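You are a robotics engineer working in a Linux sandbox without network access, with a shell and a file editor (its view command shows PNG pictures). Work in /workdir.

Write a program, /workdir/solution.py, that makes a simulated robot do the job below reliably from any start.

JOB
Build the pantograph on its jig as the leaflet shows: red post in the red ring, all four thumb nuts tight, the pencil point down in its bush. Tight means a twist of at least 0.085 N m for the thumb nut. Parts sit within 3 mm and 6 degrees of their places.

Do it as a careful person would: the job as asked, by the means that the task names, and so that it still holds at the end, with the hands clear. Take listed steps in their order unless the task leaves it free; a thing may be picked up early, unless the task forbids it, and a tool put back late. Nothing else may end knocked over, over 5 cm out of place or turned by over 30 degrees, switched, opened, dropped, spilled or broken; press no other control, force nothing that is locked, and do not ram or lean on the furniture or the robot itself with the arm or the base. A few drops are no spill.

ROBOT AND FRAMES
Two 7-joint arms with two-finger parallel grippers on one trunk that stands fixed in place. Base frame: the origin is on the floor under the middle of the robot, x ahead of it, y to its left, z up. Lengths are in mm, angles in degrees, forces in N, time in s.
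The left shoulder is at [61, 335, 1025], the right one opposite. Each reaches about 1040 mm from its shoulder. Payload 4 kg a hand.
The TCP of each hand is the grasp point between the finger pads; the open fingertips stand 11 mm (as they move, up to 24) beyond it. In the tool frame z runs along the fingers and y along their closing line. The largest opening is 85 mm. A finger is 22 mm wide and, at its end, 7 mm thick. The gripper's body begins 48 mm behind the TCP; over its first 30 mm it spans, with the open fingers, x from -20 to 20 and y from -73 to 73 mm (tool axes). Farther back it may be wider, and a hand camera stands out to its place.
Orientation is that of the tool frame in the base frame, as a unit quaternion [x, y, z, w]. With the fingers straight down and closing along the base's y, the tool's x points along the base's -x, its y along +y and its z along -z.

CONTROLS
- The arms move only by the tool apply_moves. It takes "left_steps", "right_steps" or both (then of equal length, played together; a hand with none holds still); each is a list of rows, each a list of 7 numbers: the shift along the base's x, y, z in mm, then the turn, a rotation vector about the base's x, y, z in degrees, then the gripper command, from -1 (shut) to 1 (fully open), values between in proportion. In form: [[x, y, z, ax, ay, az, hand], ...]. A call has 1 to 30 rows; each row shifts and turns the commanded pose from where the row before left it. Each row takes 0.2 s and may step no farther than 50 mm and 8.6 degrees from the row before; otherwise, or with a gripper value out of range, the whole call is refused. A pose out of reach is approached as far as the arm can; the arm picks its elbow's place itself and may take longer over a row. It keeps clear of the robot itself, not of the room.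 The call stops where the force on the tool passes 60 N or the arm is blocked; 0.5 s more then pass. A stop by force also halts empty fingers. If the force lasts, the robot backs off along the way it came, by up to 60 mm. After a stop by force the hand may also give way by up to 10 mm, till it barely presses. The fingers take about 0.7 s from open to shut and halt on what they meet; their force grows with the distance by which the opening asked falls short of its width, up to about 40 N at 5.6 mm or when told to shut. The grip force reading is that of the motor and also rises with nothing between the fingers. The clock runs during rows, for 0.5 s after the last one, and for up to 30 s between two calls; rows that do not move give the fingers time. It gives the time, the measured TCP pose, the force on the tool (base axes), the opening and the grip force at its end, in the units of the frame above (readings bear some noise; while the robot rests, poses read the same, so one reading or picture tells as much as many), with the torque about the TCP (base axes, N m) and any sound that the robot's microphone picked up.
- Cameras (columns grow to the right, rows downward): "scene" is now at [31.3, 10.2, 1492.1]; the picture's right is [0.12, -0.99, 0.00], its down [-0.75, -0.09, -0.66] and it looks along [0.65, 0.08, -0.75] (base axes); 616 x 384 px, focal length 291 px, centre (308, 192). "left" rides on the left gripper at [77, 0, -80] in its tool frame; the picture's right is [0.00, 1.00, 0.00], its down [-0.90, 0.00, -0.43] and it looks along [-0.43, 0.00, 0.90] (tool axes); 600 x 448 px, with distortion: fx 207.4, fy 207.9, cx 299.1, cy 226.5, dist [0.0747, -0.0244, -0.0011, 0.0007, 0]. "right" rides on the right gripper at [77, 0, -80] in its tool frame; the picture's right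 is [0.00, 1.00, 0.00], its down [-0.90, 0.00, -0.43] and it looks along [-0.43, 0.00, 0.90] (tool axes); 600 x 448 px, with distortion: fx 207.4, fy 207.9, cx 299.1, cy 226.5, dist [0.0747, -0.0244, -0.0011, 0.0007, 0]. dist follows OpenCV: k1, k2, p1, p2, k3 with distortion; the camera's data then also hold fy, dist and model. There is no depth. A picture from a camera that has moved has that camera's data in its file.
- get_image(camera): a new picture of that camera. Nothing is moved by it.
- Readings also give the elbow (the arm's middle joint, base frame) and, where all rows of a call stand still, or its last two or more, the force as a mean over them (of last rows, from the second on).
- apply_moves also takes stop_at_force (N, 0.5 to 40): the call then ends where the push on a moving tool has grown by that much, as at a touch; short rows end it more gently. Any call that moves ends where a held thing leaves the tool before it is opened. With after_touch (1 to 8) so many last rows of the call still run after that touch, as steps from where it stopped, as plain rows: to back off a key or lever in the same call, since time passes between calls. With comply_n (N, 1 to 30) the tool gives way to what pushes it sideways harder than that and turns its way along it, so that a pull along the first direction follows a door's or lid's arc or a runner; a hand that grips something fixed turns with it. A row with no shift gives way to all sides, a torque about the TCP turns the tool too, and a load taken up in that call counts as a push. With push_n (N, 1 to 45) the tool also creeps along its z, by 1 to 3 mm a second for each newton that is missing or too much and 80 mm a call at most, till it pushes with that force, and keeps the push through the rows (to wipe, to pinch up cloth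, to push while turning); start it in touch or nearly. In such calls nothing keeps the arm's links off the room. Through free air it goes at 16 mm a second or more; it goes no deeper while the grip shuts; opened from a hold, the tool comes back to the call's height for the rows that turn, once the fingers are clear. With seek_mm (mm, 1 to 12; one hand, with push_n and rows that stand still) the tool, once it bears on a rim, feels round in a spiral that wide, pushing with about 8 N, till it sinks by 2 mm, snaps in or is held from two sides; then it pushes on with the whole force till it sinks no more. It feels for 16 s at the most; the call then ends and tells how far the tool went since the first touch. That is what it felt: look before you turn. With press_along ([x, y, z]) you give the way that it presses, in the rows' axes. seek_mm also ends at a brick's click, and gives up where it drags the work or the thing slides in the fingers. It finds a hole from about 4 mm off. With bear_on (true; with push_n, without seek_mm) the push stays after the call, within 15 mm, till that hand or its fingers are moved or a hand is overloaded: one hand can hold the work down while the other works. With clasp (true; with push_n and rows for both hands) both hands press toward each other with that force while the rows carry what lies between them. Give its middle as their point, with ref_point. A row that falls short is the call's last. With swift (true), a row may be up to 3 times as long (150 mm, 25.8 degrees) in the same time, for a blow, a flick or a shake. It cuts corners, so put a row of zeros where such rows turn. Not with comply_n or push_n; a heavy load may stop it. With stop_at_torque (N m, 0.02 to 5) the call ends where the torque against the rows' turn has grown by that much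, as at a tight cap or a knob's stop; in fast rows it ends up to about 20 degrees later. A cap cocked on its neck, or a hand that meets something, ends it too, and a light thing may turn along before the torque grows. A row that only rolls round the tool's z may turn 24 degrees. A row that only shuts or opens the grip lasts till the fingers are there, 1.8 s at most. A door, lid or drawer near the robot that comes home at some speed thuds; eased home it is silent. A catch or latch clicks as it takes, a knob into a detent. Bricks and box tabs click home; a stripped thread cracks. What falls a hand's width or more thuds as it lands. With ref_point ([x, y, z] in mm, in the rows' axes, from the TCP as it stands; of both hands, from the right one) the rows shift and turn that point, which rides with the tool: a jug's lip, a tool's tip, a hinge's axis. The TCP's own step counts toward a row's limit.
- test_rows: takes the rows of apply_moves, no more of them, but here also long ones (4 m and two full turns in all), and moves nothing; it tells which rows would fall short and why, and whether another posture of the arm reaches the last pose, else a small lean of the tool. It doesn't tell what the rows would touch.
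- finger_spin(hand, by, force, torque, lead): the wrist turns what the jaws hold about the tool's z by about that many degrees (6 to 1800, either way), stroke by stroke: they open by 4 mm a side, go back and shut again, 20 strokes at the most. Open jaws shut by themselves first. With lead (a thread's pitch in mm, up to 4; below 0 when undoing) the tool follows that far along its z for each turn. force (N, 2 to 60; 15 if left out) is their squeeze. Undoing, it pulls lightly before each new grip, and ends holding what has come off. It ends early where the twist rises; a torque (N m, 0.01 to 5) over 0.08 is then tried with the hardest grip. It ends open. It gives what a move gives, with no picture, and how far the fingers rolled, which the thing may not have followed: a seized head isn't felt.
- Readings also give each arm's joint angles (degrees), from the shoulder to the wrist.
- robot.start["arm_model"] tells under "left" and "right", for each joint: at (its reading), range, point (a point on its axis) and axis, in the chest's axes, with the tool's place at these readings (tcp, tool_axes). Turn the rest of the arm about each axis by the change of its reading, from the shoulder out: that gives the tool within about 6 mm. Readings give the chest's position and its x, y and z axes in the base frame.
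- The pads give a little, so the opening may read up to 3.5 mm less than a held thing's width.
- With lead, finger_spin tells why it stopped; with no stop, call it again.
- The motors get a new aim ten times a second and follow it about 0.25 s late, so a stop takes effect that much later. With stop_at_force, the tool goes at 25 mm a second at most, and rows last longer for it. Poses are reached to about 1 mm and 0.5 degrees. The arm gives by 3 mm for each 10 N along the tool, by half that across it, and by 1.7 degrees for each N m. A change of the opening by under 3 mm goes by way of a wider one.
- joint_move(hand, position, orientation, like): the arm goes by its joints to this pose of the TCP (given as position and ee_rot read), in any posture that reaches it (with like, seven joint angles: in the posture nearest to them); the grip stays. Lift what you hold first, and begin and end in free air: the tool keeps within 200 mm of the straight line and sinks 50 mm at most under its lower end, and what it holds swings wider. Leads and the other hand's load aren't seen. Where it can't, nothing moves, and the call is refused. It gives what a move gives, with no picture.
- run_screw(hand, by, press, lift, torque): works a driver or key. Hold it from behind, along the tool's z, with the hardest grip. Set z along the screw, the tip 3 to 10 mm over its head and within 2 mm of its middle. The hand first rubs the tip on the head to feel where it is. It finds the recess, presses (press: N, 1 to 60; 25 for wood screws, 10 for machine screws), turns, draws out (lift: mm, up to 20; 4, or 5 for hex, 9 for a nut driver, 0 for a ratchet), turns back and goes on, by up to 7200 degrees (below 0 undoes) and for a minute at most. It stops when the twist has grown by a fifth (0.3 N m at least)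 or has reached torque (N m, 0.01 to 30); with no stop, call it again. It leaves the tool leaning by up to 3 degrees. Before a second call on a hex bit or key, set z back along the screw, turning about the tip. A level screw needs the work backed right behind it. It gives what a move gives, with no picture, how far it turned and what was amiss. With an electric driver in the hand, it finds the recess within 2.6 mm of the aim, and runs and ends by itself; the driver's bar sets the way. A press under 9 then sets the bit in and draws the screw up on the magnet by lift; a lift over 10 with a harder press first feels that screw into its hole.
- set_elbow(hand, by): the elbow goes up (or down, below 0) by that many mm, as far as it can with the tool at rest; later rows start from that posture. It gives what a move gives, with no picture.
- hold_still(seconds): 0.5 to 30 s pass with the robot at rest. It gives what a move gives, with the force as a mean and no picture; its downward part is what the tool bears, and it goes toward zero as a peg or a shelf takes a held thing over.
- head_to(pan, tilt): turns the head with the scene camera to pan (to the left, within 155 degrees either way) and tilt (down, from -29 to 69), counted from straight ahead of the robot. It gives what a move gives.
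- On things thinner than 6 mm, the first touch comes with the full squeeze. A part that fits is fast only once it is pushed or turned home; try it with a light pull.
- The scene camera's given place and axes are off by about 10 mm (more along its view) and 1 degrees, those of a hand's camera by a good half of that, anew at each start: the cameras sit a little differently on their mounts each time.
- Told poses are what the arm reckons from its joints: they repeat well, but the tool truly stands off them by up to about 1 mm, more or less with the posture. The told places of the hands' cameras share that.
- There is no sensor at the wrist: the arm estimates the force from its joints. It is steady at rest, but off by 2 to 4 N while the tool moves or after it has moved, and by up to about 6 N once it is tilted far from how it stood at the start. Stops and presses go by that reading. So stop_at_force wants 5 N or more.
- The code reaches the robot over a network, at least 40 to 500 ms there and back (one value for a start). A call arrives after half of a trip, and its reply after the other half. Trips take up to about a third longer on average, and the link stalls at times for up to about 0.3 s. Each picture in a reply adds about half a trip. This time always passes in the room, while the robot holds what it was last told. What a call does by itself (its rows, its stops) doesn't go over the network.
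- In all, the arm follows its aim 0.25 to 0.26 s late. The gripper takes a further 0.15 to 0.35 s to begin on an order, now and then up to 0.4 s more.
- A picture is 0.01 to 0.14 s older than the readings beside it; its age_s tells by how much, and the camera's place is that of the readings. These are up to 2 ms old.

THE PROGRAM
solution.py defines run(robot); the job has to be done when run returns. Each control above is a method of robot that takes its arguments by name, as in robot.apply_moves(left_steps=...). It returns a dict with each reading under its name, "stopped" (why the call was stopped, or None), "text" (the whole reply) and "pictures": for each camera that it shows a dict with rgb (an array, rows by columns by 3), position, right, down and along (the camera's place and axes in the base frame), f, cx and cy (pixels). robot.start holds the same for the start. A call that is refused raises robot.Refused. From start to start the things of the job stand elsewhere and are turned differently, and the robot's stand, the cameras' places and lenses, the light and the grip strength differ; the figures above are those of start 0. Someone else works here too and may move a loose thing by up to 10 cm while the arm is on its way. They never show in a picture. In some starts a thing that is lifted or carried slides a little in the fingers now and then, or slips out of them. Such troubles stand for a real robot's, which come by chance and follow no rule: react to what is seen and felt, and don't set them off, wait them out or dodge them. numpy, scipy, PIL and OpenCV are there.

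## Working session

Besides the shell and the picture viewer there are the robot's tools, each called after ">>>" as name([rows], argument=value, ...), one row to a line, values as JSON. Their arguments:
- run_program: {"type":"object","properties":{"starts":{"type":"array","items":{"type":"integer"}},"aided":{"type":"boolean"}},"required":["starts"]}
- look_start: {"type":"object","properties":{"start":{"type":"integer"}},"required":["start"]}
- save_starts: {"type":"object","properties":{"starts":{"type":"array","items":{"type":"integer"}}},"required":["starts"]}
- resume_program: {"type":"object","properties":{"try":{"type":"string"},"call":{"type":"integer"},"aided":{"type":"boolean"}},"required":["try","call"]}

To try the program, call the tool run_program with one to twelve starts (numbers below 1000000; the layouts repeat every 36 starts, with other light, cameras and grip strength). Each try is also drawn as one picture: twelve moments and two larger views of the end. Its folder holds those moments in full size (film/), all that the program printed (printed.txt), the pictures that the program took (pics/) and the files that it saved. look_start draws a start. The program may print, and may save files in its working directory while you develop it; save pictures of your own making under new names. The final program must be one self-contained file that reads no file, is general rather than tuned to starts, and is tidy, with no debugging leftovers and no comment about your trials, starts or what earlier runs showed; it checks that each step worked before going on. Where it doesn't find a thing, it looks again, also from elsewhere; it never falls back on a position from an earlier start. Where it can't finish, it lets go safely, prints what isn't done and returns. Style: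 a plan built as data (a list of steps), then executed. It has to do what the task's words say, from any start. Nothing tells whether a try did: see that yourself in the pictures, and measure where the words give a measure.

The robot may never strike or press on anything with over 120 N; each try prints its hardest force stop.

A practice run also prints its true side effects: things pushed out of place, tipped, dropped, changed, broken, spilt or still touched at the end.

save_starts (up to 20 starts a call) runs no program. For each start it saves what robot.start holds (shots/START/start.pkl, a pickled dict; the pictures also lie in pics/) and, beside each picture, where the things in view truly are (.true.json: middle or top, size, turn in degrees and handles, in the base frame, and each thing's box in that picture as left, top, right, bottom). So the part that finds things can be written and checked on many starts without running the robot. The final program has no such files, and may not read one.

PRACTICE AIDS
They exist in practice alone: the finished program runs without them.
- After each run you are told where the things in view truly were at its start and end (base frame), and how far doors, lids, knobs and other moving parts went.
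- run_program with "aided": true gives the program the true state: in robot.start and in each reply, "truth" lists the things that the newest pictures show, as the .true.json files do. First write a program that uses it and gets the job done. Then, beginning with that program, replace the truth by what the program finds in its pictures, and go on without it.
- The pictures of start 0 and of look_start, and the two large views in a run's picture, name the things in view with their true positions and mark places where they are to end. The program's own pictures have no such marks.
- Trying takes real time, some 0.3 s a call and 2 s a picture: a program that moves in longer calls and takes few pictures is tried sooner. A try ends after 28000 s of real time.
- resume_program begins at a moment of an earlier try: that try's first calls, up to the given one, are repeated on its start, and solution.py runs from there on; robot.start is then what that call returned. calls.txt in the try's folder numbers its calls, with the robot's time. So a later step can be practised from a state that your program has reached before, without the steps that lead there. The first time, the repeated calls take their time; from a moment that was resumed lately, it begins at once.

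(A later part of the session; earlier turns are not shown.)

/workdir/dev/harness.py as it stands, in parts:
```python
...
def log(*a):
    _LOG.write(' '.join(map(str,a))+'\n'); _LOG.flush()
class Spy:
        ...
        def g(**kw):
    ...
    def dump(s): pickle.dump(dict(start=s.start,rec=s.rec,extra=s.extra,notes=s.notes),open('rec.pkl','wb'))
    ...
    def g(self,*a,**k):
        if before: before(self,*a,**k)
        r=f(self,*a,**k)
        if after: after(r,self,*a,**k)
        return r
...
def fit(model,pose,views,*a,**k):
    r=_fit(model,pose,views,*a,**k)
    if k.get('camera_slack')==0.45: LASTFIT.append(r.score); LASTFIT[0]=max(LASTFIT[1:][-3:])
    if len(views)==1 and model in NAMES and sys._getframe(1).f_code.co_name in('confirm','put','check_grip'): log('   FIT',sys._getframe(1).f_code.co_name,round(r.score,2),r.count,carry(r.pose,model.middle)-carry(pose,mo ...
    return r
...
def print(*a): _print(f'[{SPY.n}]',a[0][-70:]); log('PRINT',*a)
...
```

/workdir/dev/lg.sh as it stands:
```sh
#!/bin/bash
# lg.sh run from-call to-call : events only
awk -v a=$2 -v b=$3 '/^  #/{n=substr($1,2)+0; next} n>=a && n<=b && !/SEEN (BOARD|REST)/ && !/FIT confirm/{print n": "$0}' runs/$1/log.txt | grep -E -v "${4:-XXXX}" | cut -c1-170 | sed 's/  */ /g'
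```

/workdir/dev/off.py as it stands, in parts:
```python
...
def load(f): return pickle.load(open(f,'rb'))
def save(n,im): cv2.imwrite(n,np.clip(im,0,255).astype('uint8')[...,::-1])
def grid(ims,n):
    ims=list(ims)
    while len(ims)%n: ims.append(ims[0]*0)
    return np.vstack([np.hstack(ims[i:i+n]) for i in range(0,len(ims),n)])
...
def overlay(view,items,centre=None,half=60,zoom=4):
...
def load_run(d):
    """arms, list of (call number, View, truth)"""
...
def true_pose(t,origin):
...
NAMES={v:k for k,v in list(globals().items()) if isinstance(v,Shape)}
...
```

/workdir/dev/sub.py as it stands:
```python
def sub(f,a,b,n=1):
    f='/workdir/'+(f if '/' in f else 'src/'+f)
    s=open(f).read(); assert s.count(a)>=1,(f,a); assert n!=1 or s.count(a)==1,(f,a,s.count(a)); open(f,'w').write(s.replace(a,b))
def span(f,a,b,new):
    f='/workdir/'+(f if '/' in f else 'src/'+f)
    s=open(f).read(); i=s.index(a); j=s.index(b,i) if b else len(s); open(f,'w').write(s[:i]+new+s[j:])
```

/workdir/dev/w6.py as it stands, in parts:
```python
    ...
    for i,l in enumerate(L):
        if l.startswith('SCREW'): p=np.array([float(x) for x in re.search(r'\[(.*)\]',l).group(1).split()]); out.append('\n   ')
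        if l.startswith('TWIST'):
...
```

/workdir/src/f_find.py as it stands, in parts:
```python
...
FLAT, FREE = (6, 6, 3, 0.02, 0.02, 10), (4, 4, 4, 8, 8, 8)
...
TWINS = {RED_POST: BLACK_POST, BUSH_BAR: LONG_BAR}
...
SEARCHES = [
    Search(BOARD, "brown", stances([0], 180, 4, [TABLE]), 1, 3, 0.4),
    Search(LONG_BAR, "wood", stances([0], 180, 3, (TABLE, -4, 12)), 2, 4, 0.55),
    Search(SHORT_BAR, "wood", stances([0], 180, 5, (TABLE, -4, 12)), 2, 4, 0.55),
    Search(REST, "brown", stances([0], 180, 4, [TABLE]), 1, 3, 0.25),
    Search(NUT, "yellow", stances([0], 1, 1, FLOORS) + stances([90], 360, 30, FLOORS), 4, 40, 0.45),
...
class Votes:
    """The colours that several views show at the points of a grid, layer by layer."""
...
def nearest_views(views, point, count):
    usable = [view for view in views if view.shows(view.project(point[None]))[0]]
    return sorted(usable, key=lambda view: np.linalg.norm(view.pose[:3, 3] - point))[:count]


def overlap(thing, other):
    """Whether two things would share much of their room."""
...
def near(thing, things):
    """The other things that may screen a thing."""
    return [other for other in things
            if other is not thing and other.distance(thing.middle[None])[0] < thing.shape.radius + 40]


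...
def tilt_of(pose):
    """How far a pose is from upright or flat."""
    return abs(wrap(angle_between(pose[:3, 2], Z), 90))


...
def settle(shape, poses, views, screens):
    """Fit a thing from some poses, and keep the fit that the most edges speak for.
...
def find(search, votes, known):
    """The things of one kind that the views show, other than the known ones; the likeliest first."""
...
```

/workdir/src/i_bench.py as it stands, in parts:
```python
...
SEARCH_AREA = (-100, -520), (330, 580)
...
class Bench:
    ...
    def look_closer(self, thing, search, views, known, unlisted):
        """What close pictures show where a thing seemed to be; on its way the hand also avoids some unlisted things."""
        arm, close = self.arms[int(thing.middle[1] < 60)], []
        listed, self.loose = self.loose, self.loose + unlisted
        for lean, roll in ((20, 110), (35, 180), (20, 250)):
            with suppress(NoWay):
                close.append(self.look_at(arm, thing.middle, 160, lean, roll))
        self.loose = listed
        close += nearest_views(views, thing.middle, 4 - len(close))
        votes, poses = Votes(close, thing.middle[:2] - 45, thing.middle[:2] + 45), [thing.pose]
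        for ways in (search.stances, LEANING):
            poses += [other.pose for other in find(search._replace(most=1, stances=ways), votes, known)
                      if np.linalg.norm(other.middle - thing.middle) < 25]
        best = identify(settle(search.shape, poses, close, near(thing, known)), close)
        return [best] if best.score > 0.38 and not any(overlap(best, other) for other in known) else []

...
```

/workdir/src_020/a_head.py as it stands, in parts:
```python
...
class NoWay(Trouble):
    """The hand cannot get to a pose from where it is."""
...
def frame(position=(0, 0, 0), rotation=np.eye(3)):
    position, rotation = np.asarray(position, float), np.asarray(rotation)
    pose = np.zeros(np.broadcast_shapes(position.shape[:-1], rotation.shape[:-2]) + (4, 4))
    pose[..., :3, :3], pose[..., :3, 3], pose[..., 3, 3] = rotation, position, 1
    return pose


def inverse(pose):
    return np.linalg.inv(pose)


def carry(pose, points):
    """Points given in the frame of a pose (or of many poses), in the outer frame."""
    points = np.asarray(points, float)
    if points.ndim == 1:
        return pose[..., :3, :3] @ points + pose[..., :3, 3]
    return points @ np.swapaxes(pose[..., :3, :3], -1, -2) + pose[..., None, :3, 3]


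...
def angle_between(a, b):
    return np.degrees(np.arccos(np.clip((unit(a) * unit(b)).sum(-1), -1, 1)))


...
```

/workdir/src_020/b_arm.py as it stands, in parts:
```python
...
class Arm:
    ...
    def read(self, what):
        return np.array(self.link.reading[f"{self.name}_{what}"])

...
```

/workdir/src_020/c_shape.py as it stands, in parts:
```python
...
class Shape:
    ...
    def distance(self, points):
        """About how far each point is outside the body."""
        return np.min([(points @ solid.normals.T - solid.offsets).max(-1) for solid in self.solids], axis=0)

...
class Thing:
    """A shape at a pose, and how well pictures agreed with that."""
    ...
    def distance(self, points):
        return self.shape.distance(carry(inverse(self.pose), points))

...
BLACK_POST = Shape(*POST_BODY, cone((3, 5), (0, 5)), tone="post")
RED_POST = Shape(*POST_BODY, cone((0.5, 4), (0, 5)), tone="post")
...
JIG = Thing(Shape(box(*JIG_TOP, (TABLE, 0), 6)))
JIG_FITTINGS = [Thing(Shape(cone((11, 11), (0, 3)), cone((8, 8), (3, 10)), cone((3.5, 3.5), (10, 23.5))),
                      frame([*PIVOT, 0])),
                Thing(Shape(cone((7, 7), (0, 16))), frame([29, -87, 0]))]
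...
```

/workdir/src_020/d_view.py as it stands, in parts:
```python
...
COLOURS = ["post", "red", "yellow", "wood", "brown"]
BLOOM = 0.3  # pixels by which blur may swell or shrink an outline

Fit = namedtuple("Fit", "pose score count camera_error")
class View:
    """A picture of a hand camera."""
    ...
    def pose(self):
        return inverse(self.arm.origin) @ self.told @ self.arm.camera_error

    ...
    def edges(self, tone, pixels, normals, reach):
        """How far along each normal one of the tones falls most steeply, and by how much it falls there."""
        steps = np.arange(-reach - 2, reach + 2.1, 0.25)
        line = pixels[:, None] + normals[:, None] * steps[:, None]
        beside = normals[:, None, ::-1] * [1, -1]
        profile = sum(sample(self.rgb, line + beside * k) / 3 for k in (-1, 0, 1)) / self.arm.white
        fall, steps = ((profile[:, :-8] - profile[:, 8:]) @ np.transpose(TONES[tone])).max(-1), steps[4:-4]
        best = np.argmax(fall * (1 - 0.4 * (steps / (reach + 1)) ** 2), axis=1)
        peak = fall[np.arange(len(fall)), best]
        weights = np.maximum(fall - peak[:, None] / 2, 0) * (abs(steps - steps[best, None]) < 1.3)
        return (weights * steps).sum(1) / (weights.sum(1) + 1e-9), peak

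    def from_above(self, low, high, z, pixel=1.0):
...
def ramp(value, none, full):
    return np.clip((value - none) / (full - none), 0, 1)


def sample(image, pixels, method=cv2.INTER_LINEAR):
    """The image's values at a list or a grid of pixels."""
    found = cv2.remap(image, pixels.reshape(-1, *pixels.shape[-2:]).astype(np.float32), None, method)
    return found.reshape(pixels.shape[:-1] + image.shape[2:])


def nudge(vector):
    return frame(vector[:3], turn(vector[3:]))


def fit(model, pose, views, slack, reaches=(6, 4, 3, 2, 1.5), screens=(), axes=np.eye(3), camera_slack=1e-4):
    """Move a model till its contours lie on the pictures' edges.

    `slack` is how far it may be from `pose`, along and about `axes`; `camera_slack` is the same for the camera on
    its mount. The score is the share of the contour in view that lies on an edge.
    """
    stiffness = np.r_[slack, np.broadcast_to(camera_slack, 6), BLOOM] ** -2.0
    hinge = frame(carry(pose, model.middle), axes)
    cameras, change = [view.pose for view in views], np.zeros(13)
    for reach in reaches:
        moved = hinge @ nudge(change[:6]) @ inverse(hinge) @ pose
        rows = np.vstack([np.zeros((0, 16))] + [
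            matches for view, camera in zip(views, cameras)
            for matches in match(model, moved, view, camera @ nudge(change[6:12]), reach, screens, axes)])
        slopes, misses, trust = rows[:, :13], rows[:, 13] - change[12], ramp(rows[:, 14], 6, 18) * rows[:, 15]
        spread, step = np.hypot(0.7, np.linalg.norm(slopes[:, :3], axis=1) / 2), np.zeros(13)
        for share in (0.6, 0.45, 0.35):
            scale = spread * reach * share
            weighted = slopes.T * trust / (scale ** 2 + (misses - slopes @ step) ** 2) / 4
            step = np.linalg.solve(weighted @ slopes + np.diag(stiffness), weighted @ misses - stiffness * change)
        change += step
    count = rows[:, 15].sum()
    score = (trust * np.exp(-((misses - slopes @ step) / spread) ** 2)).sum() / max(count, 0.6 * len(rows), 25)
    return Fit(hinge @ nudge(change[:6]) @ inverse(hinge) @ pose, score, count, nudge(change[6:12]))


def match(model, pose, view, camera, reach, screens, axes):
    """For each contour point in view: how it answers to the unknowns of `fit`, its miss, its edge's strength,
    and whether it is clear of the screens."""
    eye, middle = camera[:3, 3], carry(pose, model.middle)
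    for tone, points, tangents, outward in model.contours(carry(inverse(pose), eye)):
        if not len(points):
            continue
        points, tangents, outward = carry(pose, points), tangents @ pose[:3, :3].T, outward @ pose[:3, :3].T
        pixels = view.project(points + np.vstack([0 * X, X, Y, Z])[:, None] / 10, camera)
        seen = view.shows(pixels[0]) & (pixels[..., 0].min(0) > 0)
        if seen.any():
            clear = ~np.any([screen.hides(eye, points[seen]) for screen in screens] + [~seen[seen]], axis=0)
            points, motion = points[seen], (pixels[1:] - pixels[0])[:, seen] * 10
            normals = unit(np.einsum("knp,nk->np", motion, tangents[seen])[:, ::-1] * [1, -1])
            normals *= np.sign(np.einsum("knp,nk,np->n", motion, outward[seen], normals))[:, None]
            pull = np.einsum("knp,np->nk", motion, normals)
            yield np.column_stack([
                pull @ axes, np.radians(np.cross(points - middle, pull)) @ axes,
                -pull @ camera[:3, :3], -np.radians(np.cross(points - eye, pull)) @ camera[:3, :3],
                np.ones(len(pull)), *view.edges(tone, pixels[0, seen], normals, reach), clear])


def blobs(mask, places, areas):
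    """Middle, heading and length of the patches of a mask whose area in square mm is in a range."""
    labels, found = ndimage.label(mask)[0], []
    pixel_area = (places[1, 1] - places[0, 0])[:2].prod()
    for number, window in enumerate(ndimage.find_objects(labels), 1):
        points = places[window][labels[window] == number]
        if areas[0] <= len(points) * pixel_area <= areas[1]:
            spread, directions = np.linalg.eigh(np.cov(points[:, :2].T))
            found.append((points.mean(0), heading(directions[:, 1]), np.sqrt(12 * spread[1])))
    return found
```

```bash
cd /workdir; dev/lg.sh 021_start70 125 600 "SEEN (.*BAR|NUT|PENCIL)|felt False|PUT.*XX" | cut -c1-150 | head -75
```

```text
127: felt True [ 0. 19.69 29.7 ]
128: SEEK [-0.43 21.85 24.9 ]
136: OFFSET RED_POST True fit 0.7 [-0.08 -0.21 -0.7 0.32 0.14 -1.46]
136: TASK 2 set a black post in the far pocket 
136: PICK BLACK_POST 0.62 [ 43.7 -299.2 4.8] tilt 0 left cost 0.7 w14 final True tool [ 37.46 -295.58 23.26] -> [162.36 0. 27.26] lean 15>15
142: PUT BLACK_POST 0.62 [ 43.4 -300.1 4.7] tilt 0 left cost 0.7 w14 final True tool [ 37.22 -296.4 23.26] -> [162.36 0. 27.26] lean 15>15
152: OFFSET BLACK_POST True fit 0.79 [-0.23 -0.04 -0.78 -0.28 0.08 -2.21]
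152: TASK 3 set a black post in the left pocket 
152: PICK BLACK_POST 0.59 [-34.5 -64.7 4.7] tilt 0 left cost 0.7 w14 final True tool [-39.47 -64.5 21.2 ] -> [79.8 53. 25.2] lean 0>0
158: PUT BLACK_POST 0.59 [-34.5 -65.1 4.7] tilt 0 left cost 0.7 w14 final True tool [-39.48 -64.89 21.2 ] -> [79.8 53. 25.2] lean 0>0
158: FAULT drop at row 6 of 13
163: PRINT Trying to set a black post in the left pocket: the black post is not rightly between the fingers.
166: TASK 3 set a black post in the left pocket AGAIN
170: OFFSET BLACK_POST False fit 0.36 None
170: SURVEY
191: CLOSER NUT 0.54 [ -3.2 -181.9 12. ] tilt 14
197: CLOSER PENCIL 0.58 [ 196. -208.4 31.5] tilt 4
204: CLOSER BLACK_POST 0.53 [34.8 21.8 6.2] tilt 90
211: CLOSER BLACK_POST 0.44 [ 309.7 -181.3 -11.1] tilt 90
218: CLOSER BLACK_POST 0.41 [-41.5 112.7 -0.5] tilt 0
225: CLOSER BLACK_POST 0.31 [ 30.9 303.2 2.2] tilt 66
234: SEEN BLACK_POST 0.66 [34.8 21.8 7. ] tilt 90
234: PICK BLACK_POST 0.66 [34.8 21.8 7. ] tilt 90 left cost 3.9 w14 final True tool [39.56 33.5 26.63] -> [84.8 72.67 26.36] lean 45>45
242: PUT BLACK_POST 0.66 [34.4 21.5 7. ] tilt 90 left cost 3.9 w14 final True tool [39.08 33.2 26.63] -> [84.8 72.67 26.36] lean 45>45
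247: SEEK [85.29 74.9 25.1 ]
256: OFFSET BLACK_POST True fit 0.79 [-0.21 -0.06 -0.6 -0.18 0.17 -1.83]
256: TASK 4 set a black post in the right pocket 
256: PRINT Trying to set a black post in the right pocket: no loose black post is to be seen.
258: TASK 4 set a black post in the right pocket AGAIN
263: OFFSET BLACK_POST False fit 0.34 None
263: SURVEY
285: CLOSER NUT 0.55 [ 96.7 -182.2 11.1] tilt 10
291: CLOSER PENCIL 0.54 [ 195.4 -209.4 34.1] tilt 3
299: CLOSER BLACK_POST 0.43 [-40.3 113.6 3.3] tilt 0
307: CLOSER BLACK_POST 0.33 [ 21.1 325.2 -17.7] tilt 90
316: CLOSER BLACK_POST 0.30 [ 67.7 211.9 1. ] tilt 90
325: PRINT Trying to set a black post in the right pocket: no loose black post is to be seen.
327: TASK 4 set a black post in the right pocket AGAIN
332: OFFSET BLACK_POST False fit 0.36 None
332: SURVEY
353: CLOSER PENCIL 0.57 [ 196.4 -208.7 29.9] tilt 4
359: SEEN BLACK_POST 0.45 [-40.7 113. 4.7] tilt 0
359: PICK BLACK_POST 0.45 [-40.7 113. 4.7] tilt 0 right cost 0.8 w14 final True tool [-46.59 108.78 23.23] -> [ 77.56 -53. 27.26] lean 15>15
368: PUT BLACK_POST 0.45 [-41.6 111.9 4.7] tilt 0 right cost 0.8 w14 final True tool [-47.52 107.77 23.23] -> [ 77.56 -53. 27.26] lean 15>15
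373: SEEK [ 77.39 -53.12 28.6 ]
379: OFFSET BLACK_POST True fit 0.78 [ 0.36 0.09 0.14 0.22 -0.39 1.87]
379: TASK 5 lay the plain long bar on the pivot, the left post and the far post 
379: PICK LONG_BAR 0.86 [ 94.7 291.8 -0.1] tilt 0 left cost 0.0 w20 final True tool [ 99.64 292.45 14.04] -> [89.04 50.35 27.11] lean 0>0
386: PUT LONG_BAR 0.86 [ 94.3 293. -0.1] tilt 0 left cost 0.0 w20 final True tool [ 99.22 293.72 14.02] -> [89.04 50.35 27.11] lean 0>0
390: felt True [89.01 50.34 31.5 ]
390: PRINT Trying to lay the plain long bar on the pivot, the left post and the far post: something is in the way of the plain long bar.
391: PUT LONG_BAR 0.86 [ 94.3 293. -0.1] tilt 0 left cost 100.0 w20 final False tool [ 99.22 293.72 14.02] -> [ 99.22 293.72 14.02] lean 0>0
395: felt True [ 99.17 293.69 26.1 ]
399: TASK 5 lay the plain long bar on the pivot, the left post and the far post AGAIN
403: OFFSET LONG_BAR False fit 0.21 None
403: SURVEY
424: CLOSER NUT 0.54 [ 46.9 -182.4 10.6] tilt 11
431: CLOSER PENCIL 0.64 [ 196.1 -208.2 30.1] tilt 4
439: PICK LONG_BAR 0.77 [ 99.6 288.3 1.3] tilt 21 left cost 0.3 w20 final True tool [104.29 281.34 19.14] -> [89.04 50.35 32.11] lean 21>0
447: PUT LONG_BAR 0.77 [ 98.5 288.4 1.3] tilt 21 left cost 0.3 w20 final True tool [103.22 281.4 19.16] -> [89.04 50.35 32.11] lean 21>0
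457: OFFSET LONG_BAR True fit 0.97 [-0.04 -0.14 0.01 -0.18 -0.08 0.21]
457: TASK 6 lay a short bar on the red post and the right post 
457: PICK SHORT_BAR 0.87 [107. 201.4 -0.4] tilt 0 left cost 0.0 w20 final True tool [111.91 202.17 18.74] -> [ 46.64 -29.15 32.11] lean 0>0
463: FAULT slide [0.07 1. 0. ]
463: PUT SHORT_BAR 0.87 [107.2 202.5 -0.4] tilt 0 left cost 0.0 w20 final True tool [112.11 203.17 18.75] -> [ 46.97 -24.46 32.11] lean 0>0
467: felt True [ 46.99 -24.45 53.8 ]
468: SEEK [ 46.41 -24.01 53.8 ]
468: PRINT Trying to lay a short bar on the red post and the right post: the short bar does not go in.
469: PUT SHORT_BAR 0.87 [107.2 202.5 -0.4] tilt 0 left cost 100.0 w20 final False tool [112.11 203.17 18.75] -> [112.11 203.17 18.75] lean 0>0
473: felt True [112.16 203.15 18.4 ]
477: TASK 6 lay a short bar on the red post and the right post AGAIN
481: OFFSET SHORT_BAR False fit 0.23 None
481: SURVEY
502: PICK SHORT_BAR 0.87 [105.6 200.8 0. ] tilt 0 left cost 0.0 w20 final True tool [110.54 201.5 19.13] -> [ 46.64 -29.15 32.11] lean 0>0
509: PUT SHORT_BAR 0.87 [106.2 202.2 0. ] tilt 0 left cost 0.0 w20 final True tool [111.13 202.86 19.13] -> [ 46.64 -29.15 32.11] lean 0>0
```

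```bash
cd /workdir; python3 - <<'E'
exec(open('dev/off.py').read())
A,V=load_run('runs/021_start70'); r=load('runs/021_start70/rec.pkl')
sv=[o for n,k,o in r['notes'] if k=='survey' and n==325][0]
known=[JIG,*JIG_FITTINGS]+[Thing(globals()[s],p) for s,p in sv['built']]+[Thing(globals()[s],p) for s,p,_ in sv['things']]
ims=[]
for lo,hi in ((218,225),(299,307)):
    close=[v for v in V if lo<v.n<=hi]
    t=min((t for t in close[0].truth if 'black' in t['name']),key=lambda t:abs(t['centre'][1]-184)); S,P=true_pose(t,close[0].arm.origin)
    th=Thing(S,P); scr=near(th,known)
    f=fit(S,P,close,FLAT,(5,4,3,2,1.5),scr); g=fit(S,P,close,FLAT,(5,4,3,2,1.5),scr,camera_slack=.45); b=settle(S,[P],close,scr)
    print(len(close),th.middle,f.score,f.count,carry(f.pose,S.middle),'cam',g.score,carry(g.pose,S.middle),'settle',b.score,b.middle,[overlap(b,o) for o in known].count(True),[round(fit(S,P,[v],FLAT,(5,4,3,2,1.5),scr).score,2) for v in close])
    for v in close: ims.append(overlay(v,[(S,f.pose)],th.middle,45,4))
save('m.png',grid(ims,3))
E
```

```text
3 [-41.52 113.13   4.8 ] 0.36413198995257035 122.0 [-41.81 111.66   3.58] cam 0.4059411939875062 [-41.56 112.09   2.98] settle 0.36413198995257035 [-41.81 111.66   3.58] 0 [np.float64(0.47), np.float64(0.32), np.float64(0.41)]
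3 [-41.52 113.13   4.8 ] 0.2789436749974025 123.0 [-41.22 112.21   3.14] cam 0.31379503255930724 [-41.05 111.88   2.37] settle 0.2789436749974025 [-41.22 112.21   3.14] 0 [np.float64(0.37), np.float64(0.28), np.float64(0.35)]
```

View /workdir/m.png

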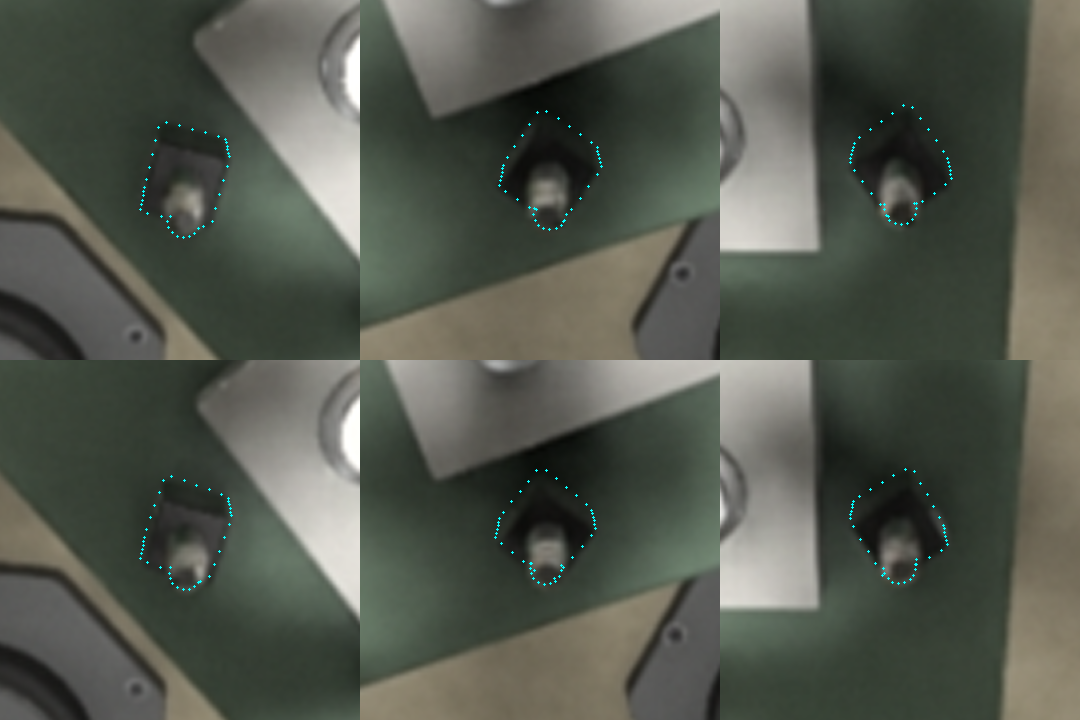

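```bash
cd /workdir; cat > dev/x5.py <<'E'
"""all recorded close looks: score at the truth (if something is there) and the best phantom otherwise, for variants of the edge trust"""
exec(open('dev/off.py').read())
import re
GAIN=[0]
_edges=View.edges
def edges(self,tone,pixels,normals,reach):
    miss,peak=_edges(self,tone,pixels,normals,reach)
    if GAIN[0]:
        b=sample(self.rgb,pixels+normals*2.5).mean(-1); peak=peak*np.clip(GAIN[0]/(b+15),1,2.5)
    return miss,peak
View.edges=edges
T={};F={}
for d in sorted(glob.glob('runs/02[01]_*')):
    L=open(d+'/log.txt').read().split('\n')
    if not any(l.startswith('CLOSER') and 'POST' in l for l in L): continue
    A,V=load_run(d); r=load(d+'/rec.pkl'); k=0
    for i,l in enumerate(L):
        if l.startswith('CLOSER') and 'POST' in l:
            c=np.array([float(x) for x in re.search(r'\[(.*)\]',l).group(1).split()]); ns=[]
            for m in L[i+1:]:
                if not m.startswith('  #'): break
                if ' pic ' in m: ns.append(int(m.split()[0][1:]))
            close=[v for v in V if v.n in ns]
            if len(close)<3: continue
            sv=[o for n,kk,o in r['notes'] if kk=='survey' and n>=ns[-1]][0]
            known=[JIG,*JIG_FITTINGS]+[Thing(globals()[s],p) for s,p in sv['built']]+[Thing(globals()[s],p) for s,p,_ in sv['things'] if 'POST' not in s]
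            real=any('post' in t['name'] and np.linalg.norm(carry(inverse(v.arm.origin),t['centre'])-c)<25 for v in close for t in v.truth)
            k+=not real
            if not real and k>3: continue
            votes=Votes(close,c[:2]-45,c[:2]+45)
            for g in (0,110):
                GAIN[0]=g
                fs=[f for f in find(SEARCHES[-1]._replace(most=1,least=.2),votes,known) if np.linalg.norm(f.middle-c)<25]
                (T if real else F).setdefault(g,[]).append(fs[0].score if fs else 0)
for g in T: print(g,'true',np.sort(T[g])[:16],len(T[g]),'\n   false',np.sort(F[g])[::-1][:12],len(F[g]))
E
time python3 dev/x5.py
```

```text
0 true [0.   0.34 0.36 0.42 0.43 0.44 0.45 0.46 0.47 0.47 0.47 0.48 0.48 0.48 0.49 0.5 ] 31 
   false [0.37 0.36 0.33 0.27 0.24 0.23 0.22 0.   0.   0.   0.   0.  ] 15
110 true [0.   0.39 0.43 0.44 0.46 0.47 0.48 0.48 0.49 0.49 0.49 0.51 0.52 0.52 0.53 0.53] 31 
   false [0.39 0.36 0.36 0.32 0.26 0.25 0.25 0.22 0.2  0.   0.   0.  ] 15
real	6m24.752s
user	6m38.498s
sys	0m1.967s
```

```bash
cd /workdir; cat > /tmp/e.py <<'E'
exec(open('dev/sub.py').read())
D='d_view.py'
sub(D,'''        """How far along each normal one of the tones falls most steeply, and by how much it falls there."""''','''        """How far along each normal one of the tones falls most steeply, and by how much; in shade it counts more."""''')
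sub(D,'''        return (weights * steps).sum(1) / (weights.sum(1) + 1e-9), peak
''','''        shade = np.clip(110 / (sample(self.rgb, pixels + 2.5 * normals).mean(-1) + 15), 1, 2.5)
        return (weights * steps).sum(1) / (weights.sum(1) + 1e-9), peak * shade
''')
sub('i_bench.py','best.score > 0.38','best.score > 0.4')
E
python3 /tmp/e.py; python3 - <<'E'
exec(open('dev/off.py').read())
d='runs/021_start66'; A,V=load_run(d); r=load(d+'/rec.pkl')
for lo,hi in ((62,69),(105,111)):
    close=[v for v in V if lo<v.n<=hi]; close+=nearest_views([v for v in V if lo-22<v.n<=lo],np.array([-44,-95,-11]),1)
    t=[t for t in close[0].truth if 'red' in t['name']][0]; S,P=true_pose(t,close[0].arm.origin); th=Thing(S,P)
    scr=[JIG]
    for cs in (1e-4,.45):
        f=fit(BLACK_POST,P,close,FLAT,(5,4,3,2,1.5),scr,camera_slack=cs); g=fit(BLACK_POST,f.pose,close,FREE,(4,3,2,2,1.5),scr,camera_slack=cs); h=fit(RED_POST,P,close,FLAT,(5,4,3,2,1.5),scr,camera_slack=cs)
        print(cs,round(f.score,2),f.count,carry(f.pose,S.middle),'free',round(g.score,2),g.count,round(tilt_of(g.pose),1),JIG.distance(Thing(S,g.pose).cloud).min().round(1),'red',round(h.score,2))
    print(th.middle,t['yaw'])
E
```

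```text
0.0001 0.46 259.0 [-43.89 -95.81 -11.3 ] free 0.5 263.0 6.8 1.3 red 0.55
0.45 0.52 259.0 [-43.52 -95.38 -14.28] free 0.54 259.0 1.1 1.5 red 0.58
[-44.66 -95.88 -11.  ] 48.0
0.0001 0.35 252.0 [-42.31 -95.67 -10.02] free 0.4 259.0 9.7 -0.1 red 0.49
0.45 0.53 257.0 [-42.74 -94.79 -16.58] free 0.59 249.0 2.0 0.8 red 0.61
[-43.67 -94.88 -11.  ] 47.0
```

```bash
cd /workdir; cat > /tmp/e.py <<'E'
exec(open('dev/sub.py').read())
D='d_view.py'
span(D,'def fit(model','def match(','''def fit(model, pose, views, slack, reaches=(6, 4, 3, 2, 1.5), screens=(), camera_slack=1e-4):
    """Move a model till its contours lie on the pictures' edges.

    `slack` is how far it may be from `pose`, along and about the axes; `camera_slack` is the same for the camera on
    its mount. Each view may also sway a little. The score is the share of the contour in view that lies on an edge.
    """
    stiffness = np.r_[slack, np.broadcast_to(camera_slack, 6), BLOOM, np.full(2 * len(views), SWAY)] ** -2.0
    hinge = frame(carry(pose, model.middle))
    cameras, change = [view.pose for view in views], np.zeros(len(stiffness))
    for reach in reaches:
        moved, rows = hinge @ nudge(change[:6]) @ inverse(hinge) @ pose, [np.zeros((0, len(change) + 3))]
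        for own, view, camera, sway in zip(np.eye(len(views)), views, cameras, change[13:].reshape(-1, 2)):
            for slopes, *found in match(model, moved, view, camera @ nudge(change[6:12] + [*sway, 0, 0, 0, 0]),
                                        reach, screens):
                rows.append(np.column_stack([slopes, np.kron(own, slopes[:, 6:8]), *found]))
        slopes, (misses, strengths, clear) = np.vstack(rows)[:, :-3], np.vstack(rows)[:, -3:].T
        misses, trust = misses - change[12], ramp(strengths, 6, 18) * clear
        spread, step = np.hypot(0.7, np.linalg.norm(slopes[:, :3], axis=1) / 2), 0 * change
        for share in (0.6, 0.45, 0.35):
            scale = spread * reach * share
            weighted = slopes.T * trust / (scale ** 2 + (misses - slopes @ step) ** 2) / 4
            step = np.linalg.solve(weighted @ slopes + np.diag(stiffness), weighted @ misses - stiffness * change)
        change += step
    score = (trust * np.exp(-((misses - slopes @ step) / spread) ** 2)).sum() / max(clear.sum(), 0.6 * len(clear), 25)
    return Fit(hinge @ nudge(change[:6]) @ inverse(hinge) @ pose, score, clear.sum(), nudge(change[6:12]))


''')
sub(D,'def match(model, pose, view, camera, reach, screens, axes):','def match(model, pose, view, camera, reach, screens):')
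span(D,'            yield np.column_stack([','def blobs','''            slopes = np.c_[pull, np.radians(np.cross(points - middle, pull)), -pull @ camera[:3, :3],
                           -np.radians(np.cross(points - eye, pull)) @ camera[:3, :3], np.ones(len(pull))]
            yield slopes, *view.edges(tone, pixels[0, seen], normals, reach), clear


''')
sub(D,'BLOOM = 0.3 ','SWAY = 0.5  # mm by which a camera may stand aside from where the arm reckons it\nBLOOM = 0.3 ')
E
python3 /tmp/e.py; grep -n "axes" src/*.py | grep -v "^src/a_head" | cut -c1-140; cat > dev/x6.py <<'E'
"""survey replay benchmark: x6.py sway runs..."""
exec(open('dev/off.py').read())
import re
SWAY=float(sys.argv[1]); OUT=[]
def err(f,TT):
    c=[(np.linalg.norm(f.middle-carry(P,S.middle)),S,P,t) for S,P,t in TT if TWINS.get(S,S) is TWINS.get(f.shape,f.shape)]
    if not c: return None
    d,S,P,t=min(c,key=lambda x:x[0])
    e=f.middle-carry(P,S.middle)
    return None if d>20 else (np.hypot(*e[:2]),e[2],angle_between(f.pose[:3,2],Z)-t['tilt'],t['tilt'])
for d in sys.argv[2:]:
    A,V=load_run(d); r=load(d+'/rec.pkl'); L=open(d+'/log.txt').read().split('\n'); C=[]
    for i,l in enumerate(L):
        if l.startswith('CLOSER') and 'POST' in l:
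            c=np.array([float(x) for x in re.search(r'\[(.*)\]',l).group(1).split()]); ns=[]
            for m in L[i+1:]:
                if not m.startswith('  #'): break
                if ' pic ' in m: ns.append(int(m.split()[0][1:]))
            C.append((c,ns))
    S0=[n for n,k,o in r['notes'] if k=='survey0']; S1=[(n,o) for n,k,o in r['notes'] if k=='survey']
    for num,(n0,(n1,sv)) in list(enumerate(zip(S0,S1)))[:2]:
        far=[v for v in V if n0<v.n<=n1][:10]
        if num==0: far=[v for h in A for v in [v for v in V[1:] if v.arm is A[h]][:6]]+far
        TT={(t['name'],tuple(t['centre'])):true_pose(t,A['right'].origin if t['centre'][1]<A['right'].origin[1,3] else A['left'].origin)+(t,) for v in far[-10:] for t in v.truth}
        TT=[x for x in TT.values() if x[0] is not None]
        built=[Thing(globals()[s],p) for s,p in sv['built']]; votes=Votes(far,*SEARCH_AREA); loose=[]
        for s in SEARCHES:
            wanted=s.most-sum(TWINS.get(p.shape,p.shape) is s.shape for p in built); known=[JIG,*JIG_FITTINGS]+built+loose
            F=find(s,votes,known) if wanted else []; loose+=F[:wanted]
            for i,f in enumerate(F): OUT.append((d[5:],num,'far',NAMES[s.shape],f.score,err(f,TT),i<wanted))
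        for c,ns in C:
            if ns and n0<ns[0]<=n1 and F:
                f=min(F,key=lambda f:np.linalg.norm(f.middle-c))
                if np.linalg.norm(f.middle-c)>20: continue
                pics=[v for v in V if v.n in ns]
                class B(Bench):
                    def __init__(s): s.loose=[]; s.arms=[None,None]
                    def look_at(s,*a):
                        if not pics: raise NoWay()
                        return pics.pop(0)
                R=B().look_closer(f,SEARCHES[-1],far,known+[g for g in F[:F.index(f)] if err(g,TT)],[])
                OUT.append((d[5:],num,'close','POST',R[0].score if R else 0,err(R[0] if R else f,TT),True))
    pickle.dump(OUT,open(f'dev/x6_{sys.argv[1]}.pkl','wb'))
E
cat > dev/x7.py <<'E'
import pickle,sys,numpy as np
np.set_printoptions(precision=2,suppress=True,linewidth=200)
for k in sys.argv[1:]:
    O=pickle.load(open(f'dev/x6_{k}.pkl','rb')); print('sway',k,len({o[:2] for o in O}))
    for key in sorted({o[2:4] for o in O}):
        R=[o for o in O if o[2:4]==key]; T=[o for o in R if o[5]]; F=[o for o in R if not o[5]]; E=np.array([o[5] for o in T])
        print('  ',*key,len(T),'low',np.sort([o[4] for o in T])[:4],'med %.2f'%np.median([o[4] for o in T]),'xy',np.percentile(E[:,0],[50,95,100]),'|z|',np.percentile(abs(E[:,1]),[50,95]),'tilt>4:',(abs(E[:,2])>4).sum(),'false',len(F),np.sort([o[4] for o in F])[::-1][:4],'in top',sum(o[6] for o in F))
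E
export OMP_NUM_THREADS=1; R="$(ls -d runs/020_* runs/021_start{66,70,77,82} runs/017_start{39,45,51})"; (python3 dev/x6.py 0.001 $R > /tmp/a.txt 2>&1 &) ; timeout 570 python3 dev/x6.py 0.5 $R; cat /tmp/a.txt
```

```text
src/d_view.py:20:        axes = Rotation.from_matrix(np.transpose([picture[name] for name in ("right", "down", "along")]))
src/d_view.py:21:        self.told = frame(picture["position"], axes.as_matrix())
src/d_view.py:132:    `slack` is how far it may be from `pose`, along and about the axes; `camera_slack` is the same for the camera on
```

```bash
cd /workdir; pgrep -af x6.py | cut -c1-80; cat /tmp/a.txt; ls -la dev/x6_*; python3 dev/x7.py 0.001 0.5
```

```text
-rw-r--r-- 1 agent agent 30963 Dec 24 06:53 dev/x6_0.001.pkl
-rw-r--r-- 1 agent agent 22184 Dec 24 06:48 dev/x6_0.5.pkl
sway 0.001 20
   close POST 10 low [0.46 0.48 0.49 0.5 ] med 0.54 xy [0.91 2.2  2.4 ] |z| [1.09 3.47] tilt>4: 2 false 3 [0 0 0] in top 3
   far BLACK_POST 61 low [0.33 0.33 0.46 0.47] med 0.56 xy [ 1.19  3.21 18.71] |z| [0.89 4.18] tilt>4: 4 false 48 [0.43 0.43 0.41 0.41] in top 1
   far BOARD 20 low [0.59 0.59 0.61 0.63] med 0.72 xy [0.82 1.76 1.91] |z| [0.41 1.17] tilt>4: 0 false 0 [] in top 0
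   far LONG_BAR 33 low [0.74 0.77 0.82 0.85] med 0.92 xy [0.83 1.84 2.13] |z| [0.58 1.91] tilt>4: 0 false 12 [0.68 0.64 0.63 0.63] in top 0
   far NUT 70 low [0.55 0.56 0.57 0.61] med 0.77 xy [0.98 1.84 1.97] |z| [1.85 2.5 ] tilt>4: 0 false 1 [0.5] in top 0
   far PENCIL 19 low [0.55 0.65 0.71 0.81] med 0.89 xy [1.25 2.92 4.  ] |z| [1.34 3.16] tilt>4: 0 false 0 [] in top 0
   far REST 20 low [0.32 0.33 0.35 0.38] med 0.49 xy [ 2.99 18.08 19.8 ] |z| [0.58 2.24] tilt>4: 0 false 0 [] in top 0
   far SHORT_BAR 32 low [0.75 0.77 0.82 0.84] med 0.91 xy [0.78 1.56 2.17] |z| [0.26 0.75] tilt>4: 0 false 3 [0.59 0.58 0.56] in top 0
sway 0.5 15
   close POST 8 low [0.47 0.53 0.53 0.54] med 0.55 xy [1.03 2.46 2.5 ] |z| [1.54 2.28] tilt>4: 0 false 1 [0] in top 1
   far BLACK_POST 42 low [0.33 0.47 0.49 0.49] med 0.58 xy [1.33 3.11 4.91] |z| [1.27 4.93] tilt>4: 4 false 37 [0.41 0.41 0.41 0.41] in top 0
   far BOARD 15 low [0.72 0.72 0.73 0.73] med 0.75 xy [1.29 1.8  1.85] |z| [0.52 1.21] tilt>4: 0 false 0 [] in top 0
   far LONG_BAR 23 low [0.93 0.94 0.94 0.95] med 0.96 xy [0.85 1.58 2.09] |z| [0.39 0.96] tilt>4: 0 false 10 [0.65 0.64 0.64 0.63] in top 0
   far NUT 50 low [0.74 0.75 0.75 0.75] med 0.82 xy [1.25 1.9  2.01] |z| [1.82 2.45] tilt>4: 0 false 1 [0.53] in top 0
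   far PENCIL 13 low [0.9  0.91 0.91 0.91] med 0.92 xy [1.6  2.32 2.43] |z| [1.04 2.13] tilt>4: 0 false 0 [] in top 0
   far REST 15 low [0.34 0.35 0.37 0.5 ] med 0.55 xy [ 3.55 17.91 18.63] |z| [0.5  2.07] tilt>4: 0 false 0 [] in top 0
   far SHORT_BAR 22 low [0.93 0.94 0.95 0.96] med 0.96 xy [0.86 1.63 2.19] |z| [0.26 0.58] tilt>4: 0 false 2 [0.61 0.56] in top 0
```

```bash
cd /workdir && ls && wc -l src/* && ps aux | grep python | head && cat build.sh && cat dev/x.py
```

```text
build.sh
dev
m.png
m2.png
pics
runs
shots
solution.py
src
src_019
src_020
src_old
start0
tab.py
tab2.py
  104 src/a_head.py
  174 src/b_arm.py
  227 src/c_shape.py
  188 src/d_view.py
   61 src/e_room.py
  184 src/f_find.py
  193 src/g_plan.py
   70 src/h_calib.py
  174 src/i_bench.py
  271 src/j_job.py
 1646 total
agent     8270  0.0  0.0   4320  2660 ?        S    06:55   0:00 grep python
cd /workdir; if [ "$1" = final ]; then cat src/*.py > solution.py; else cat src/*.py $1 dev/harness.py > solution.py; fi; python3 -c "import ast;ast.parse(open('solution.py').read())"
AUDIT=(0,)
FAULTS=0.3
SKIP=(10,12)
```

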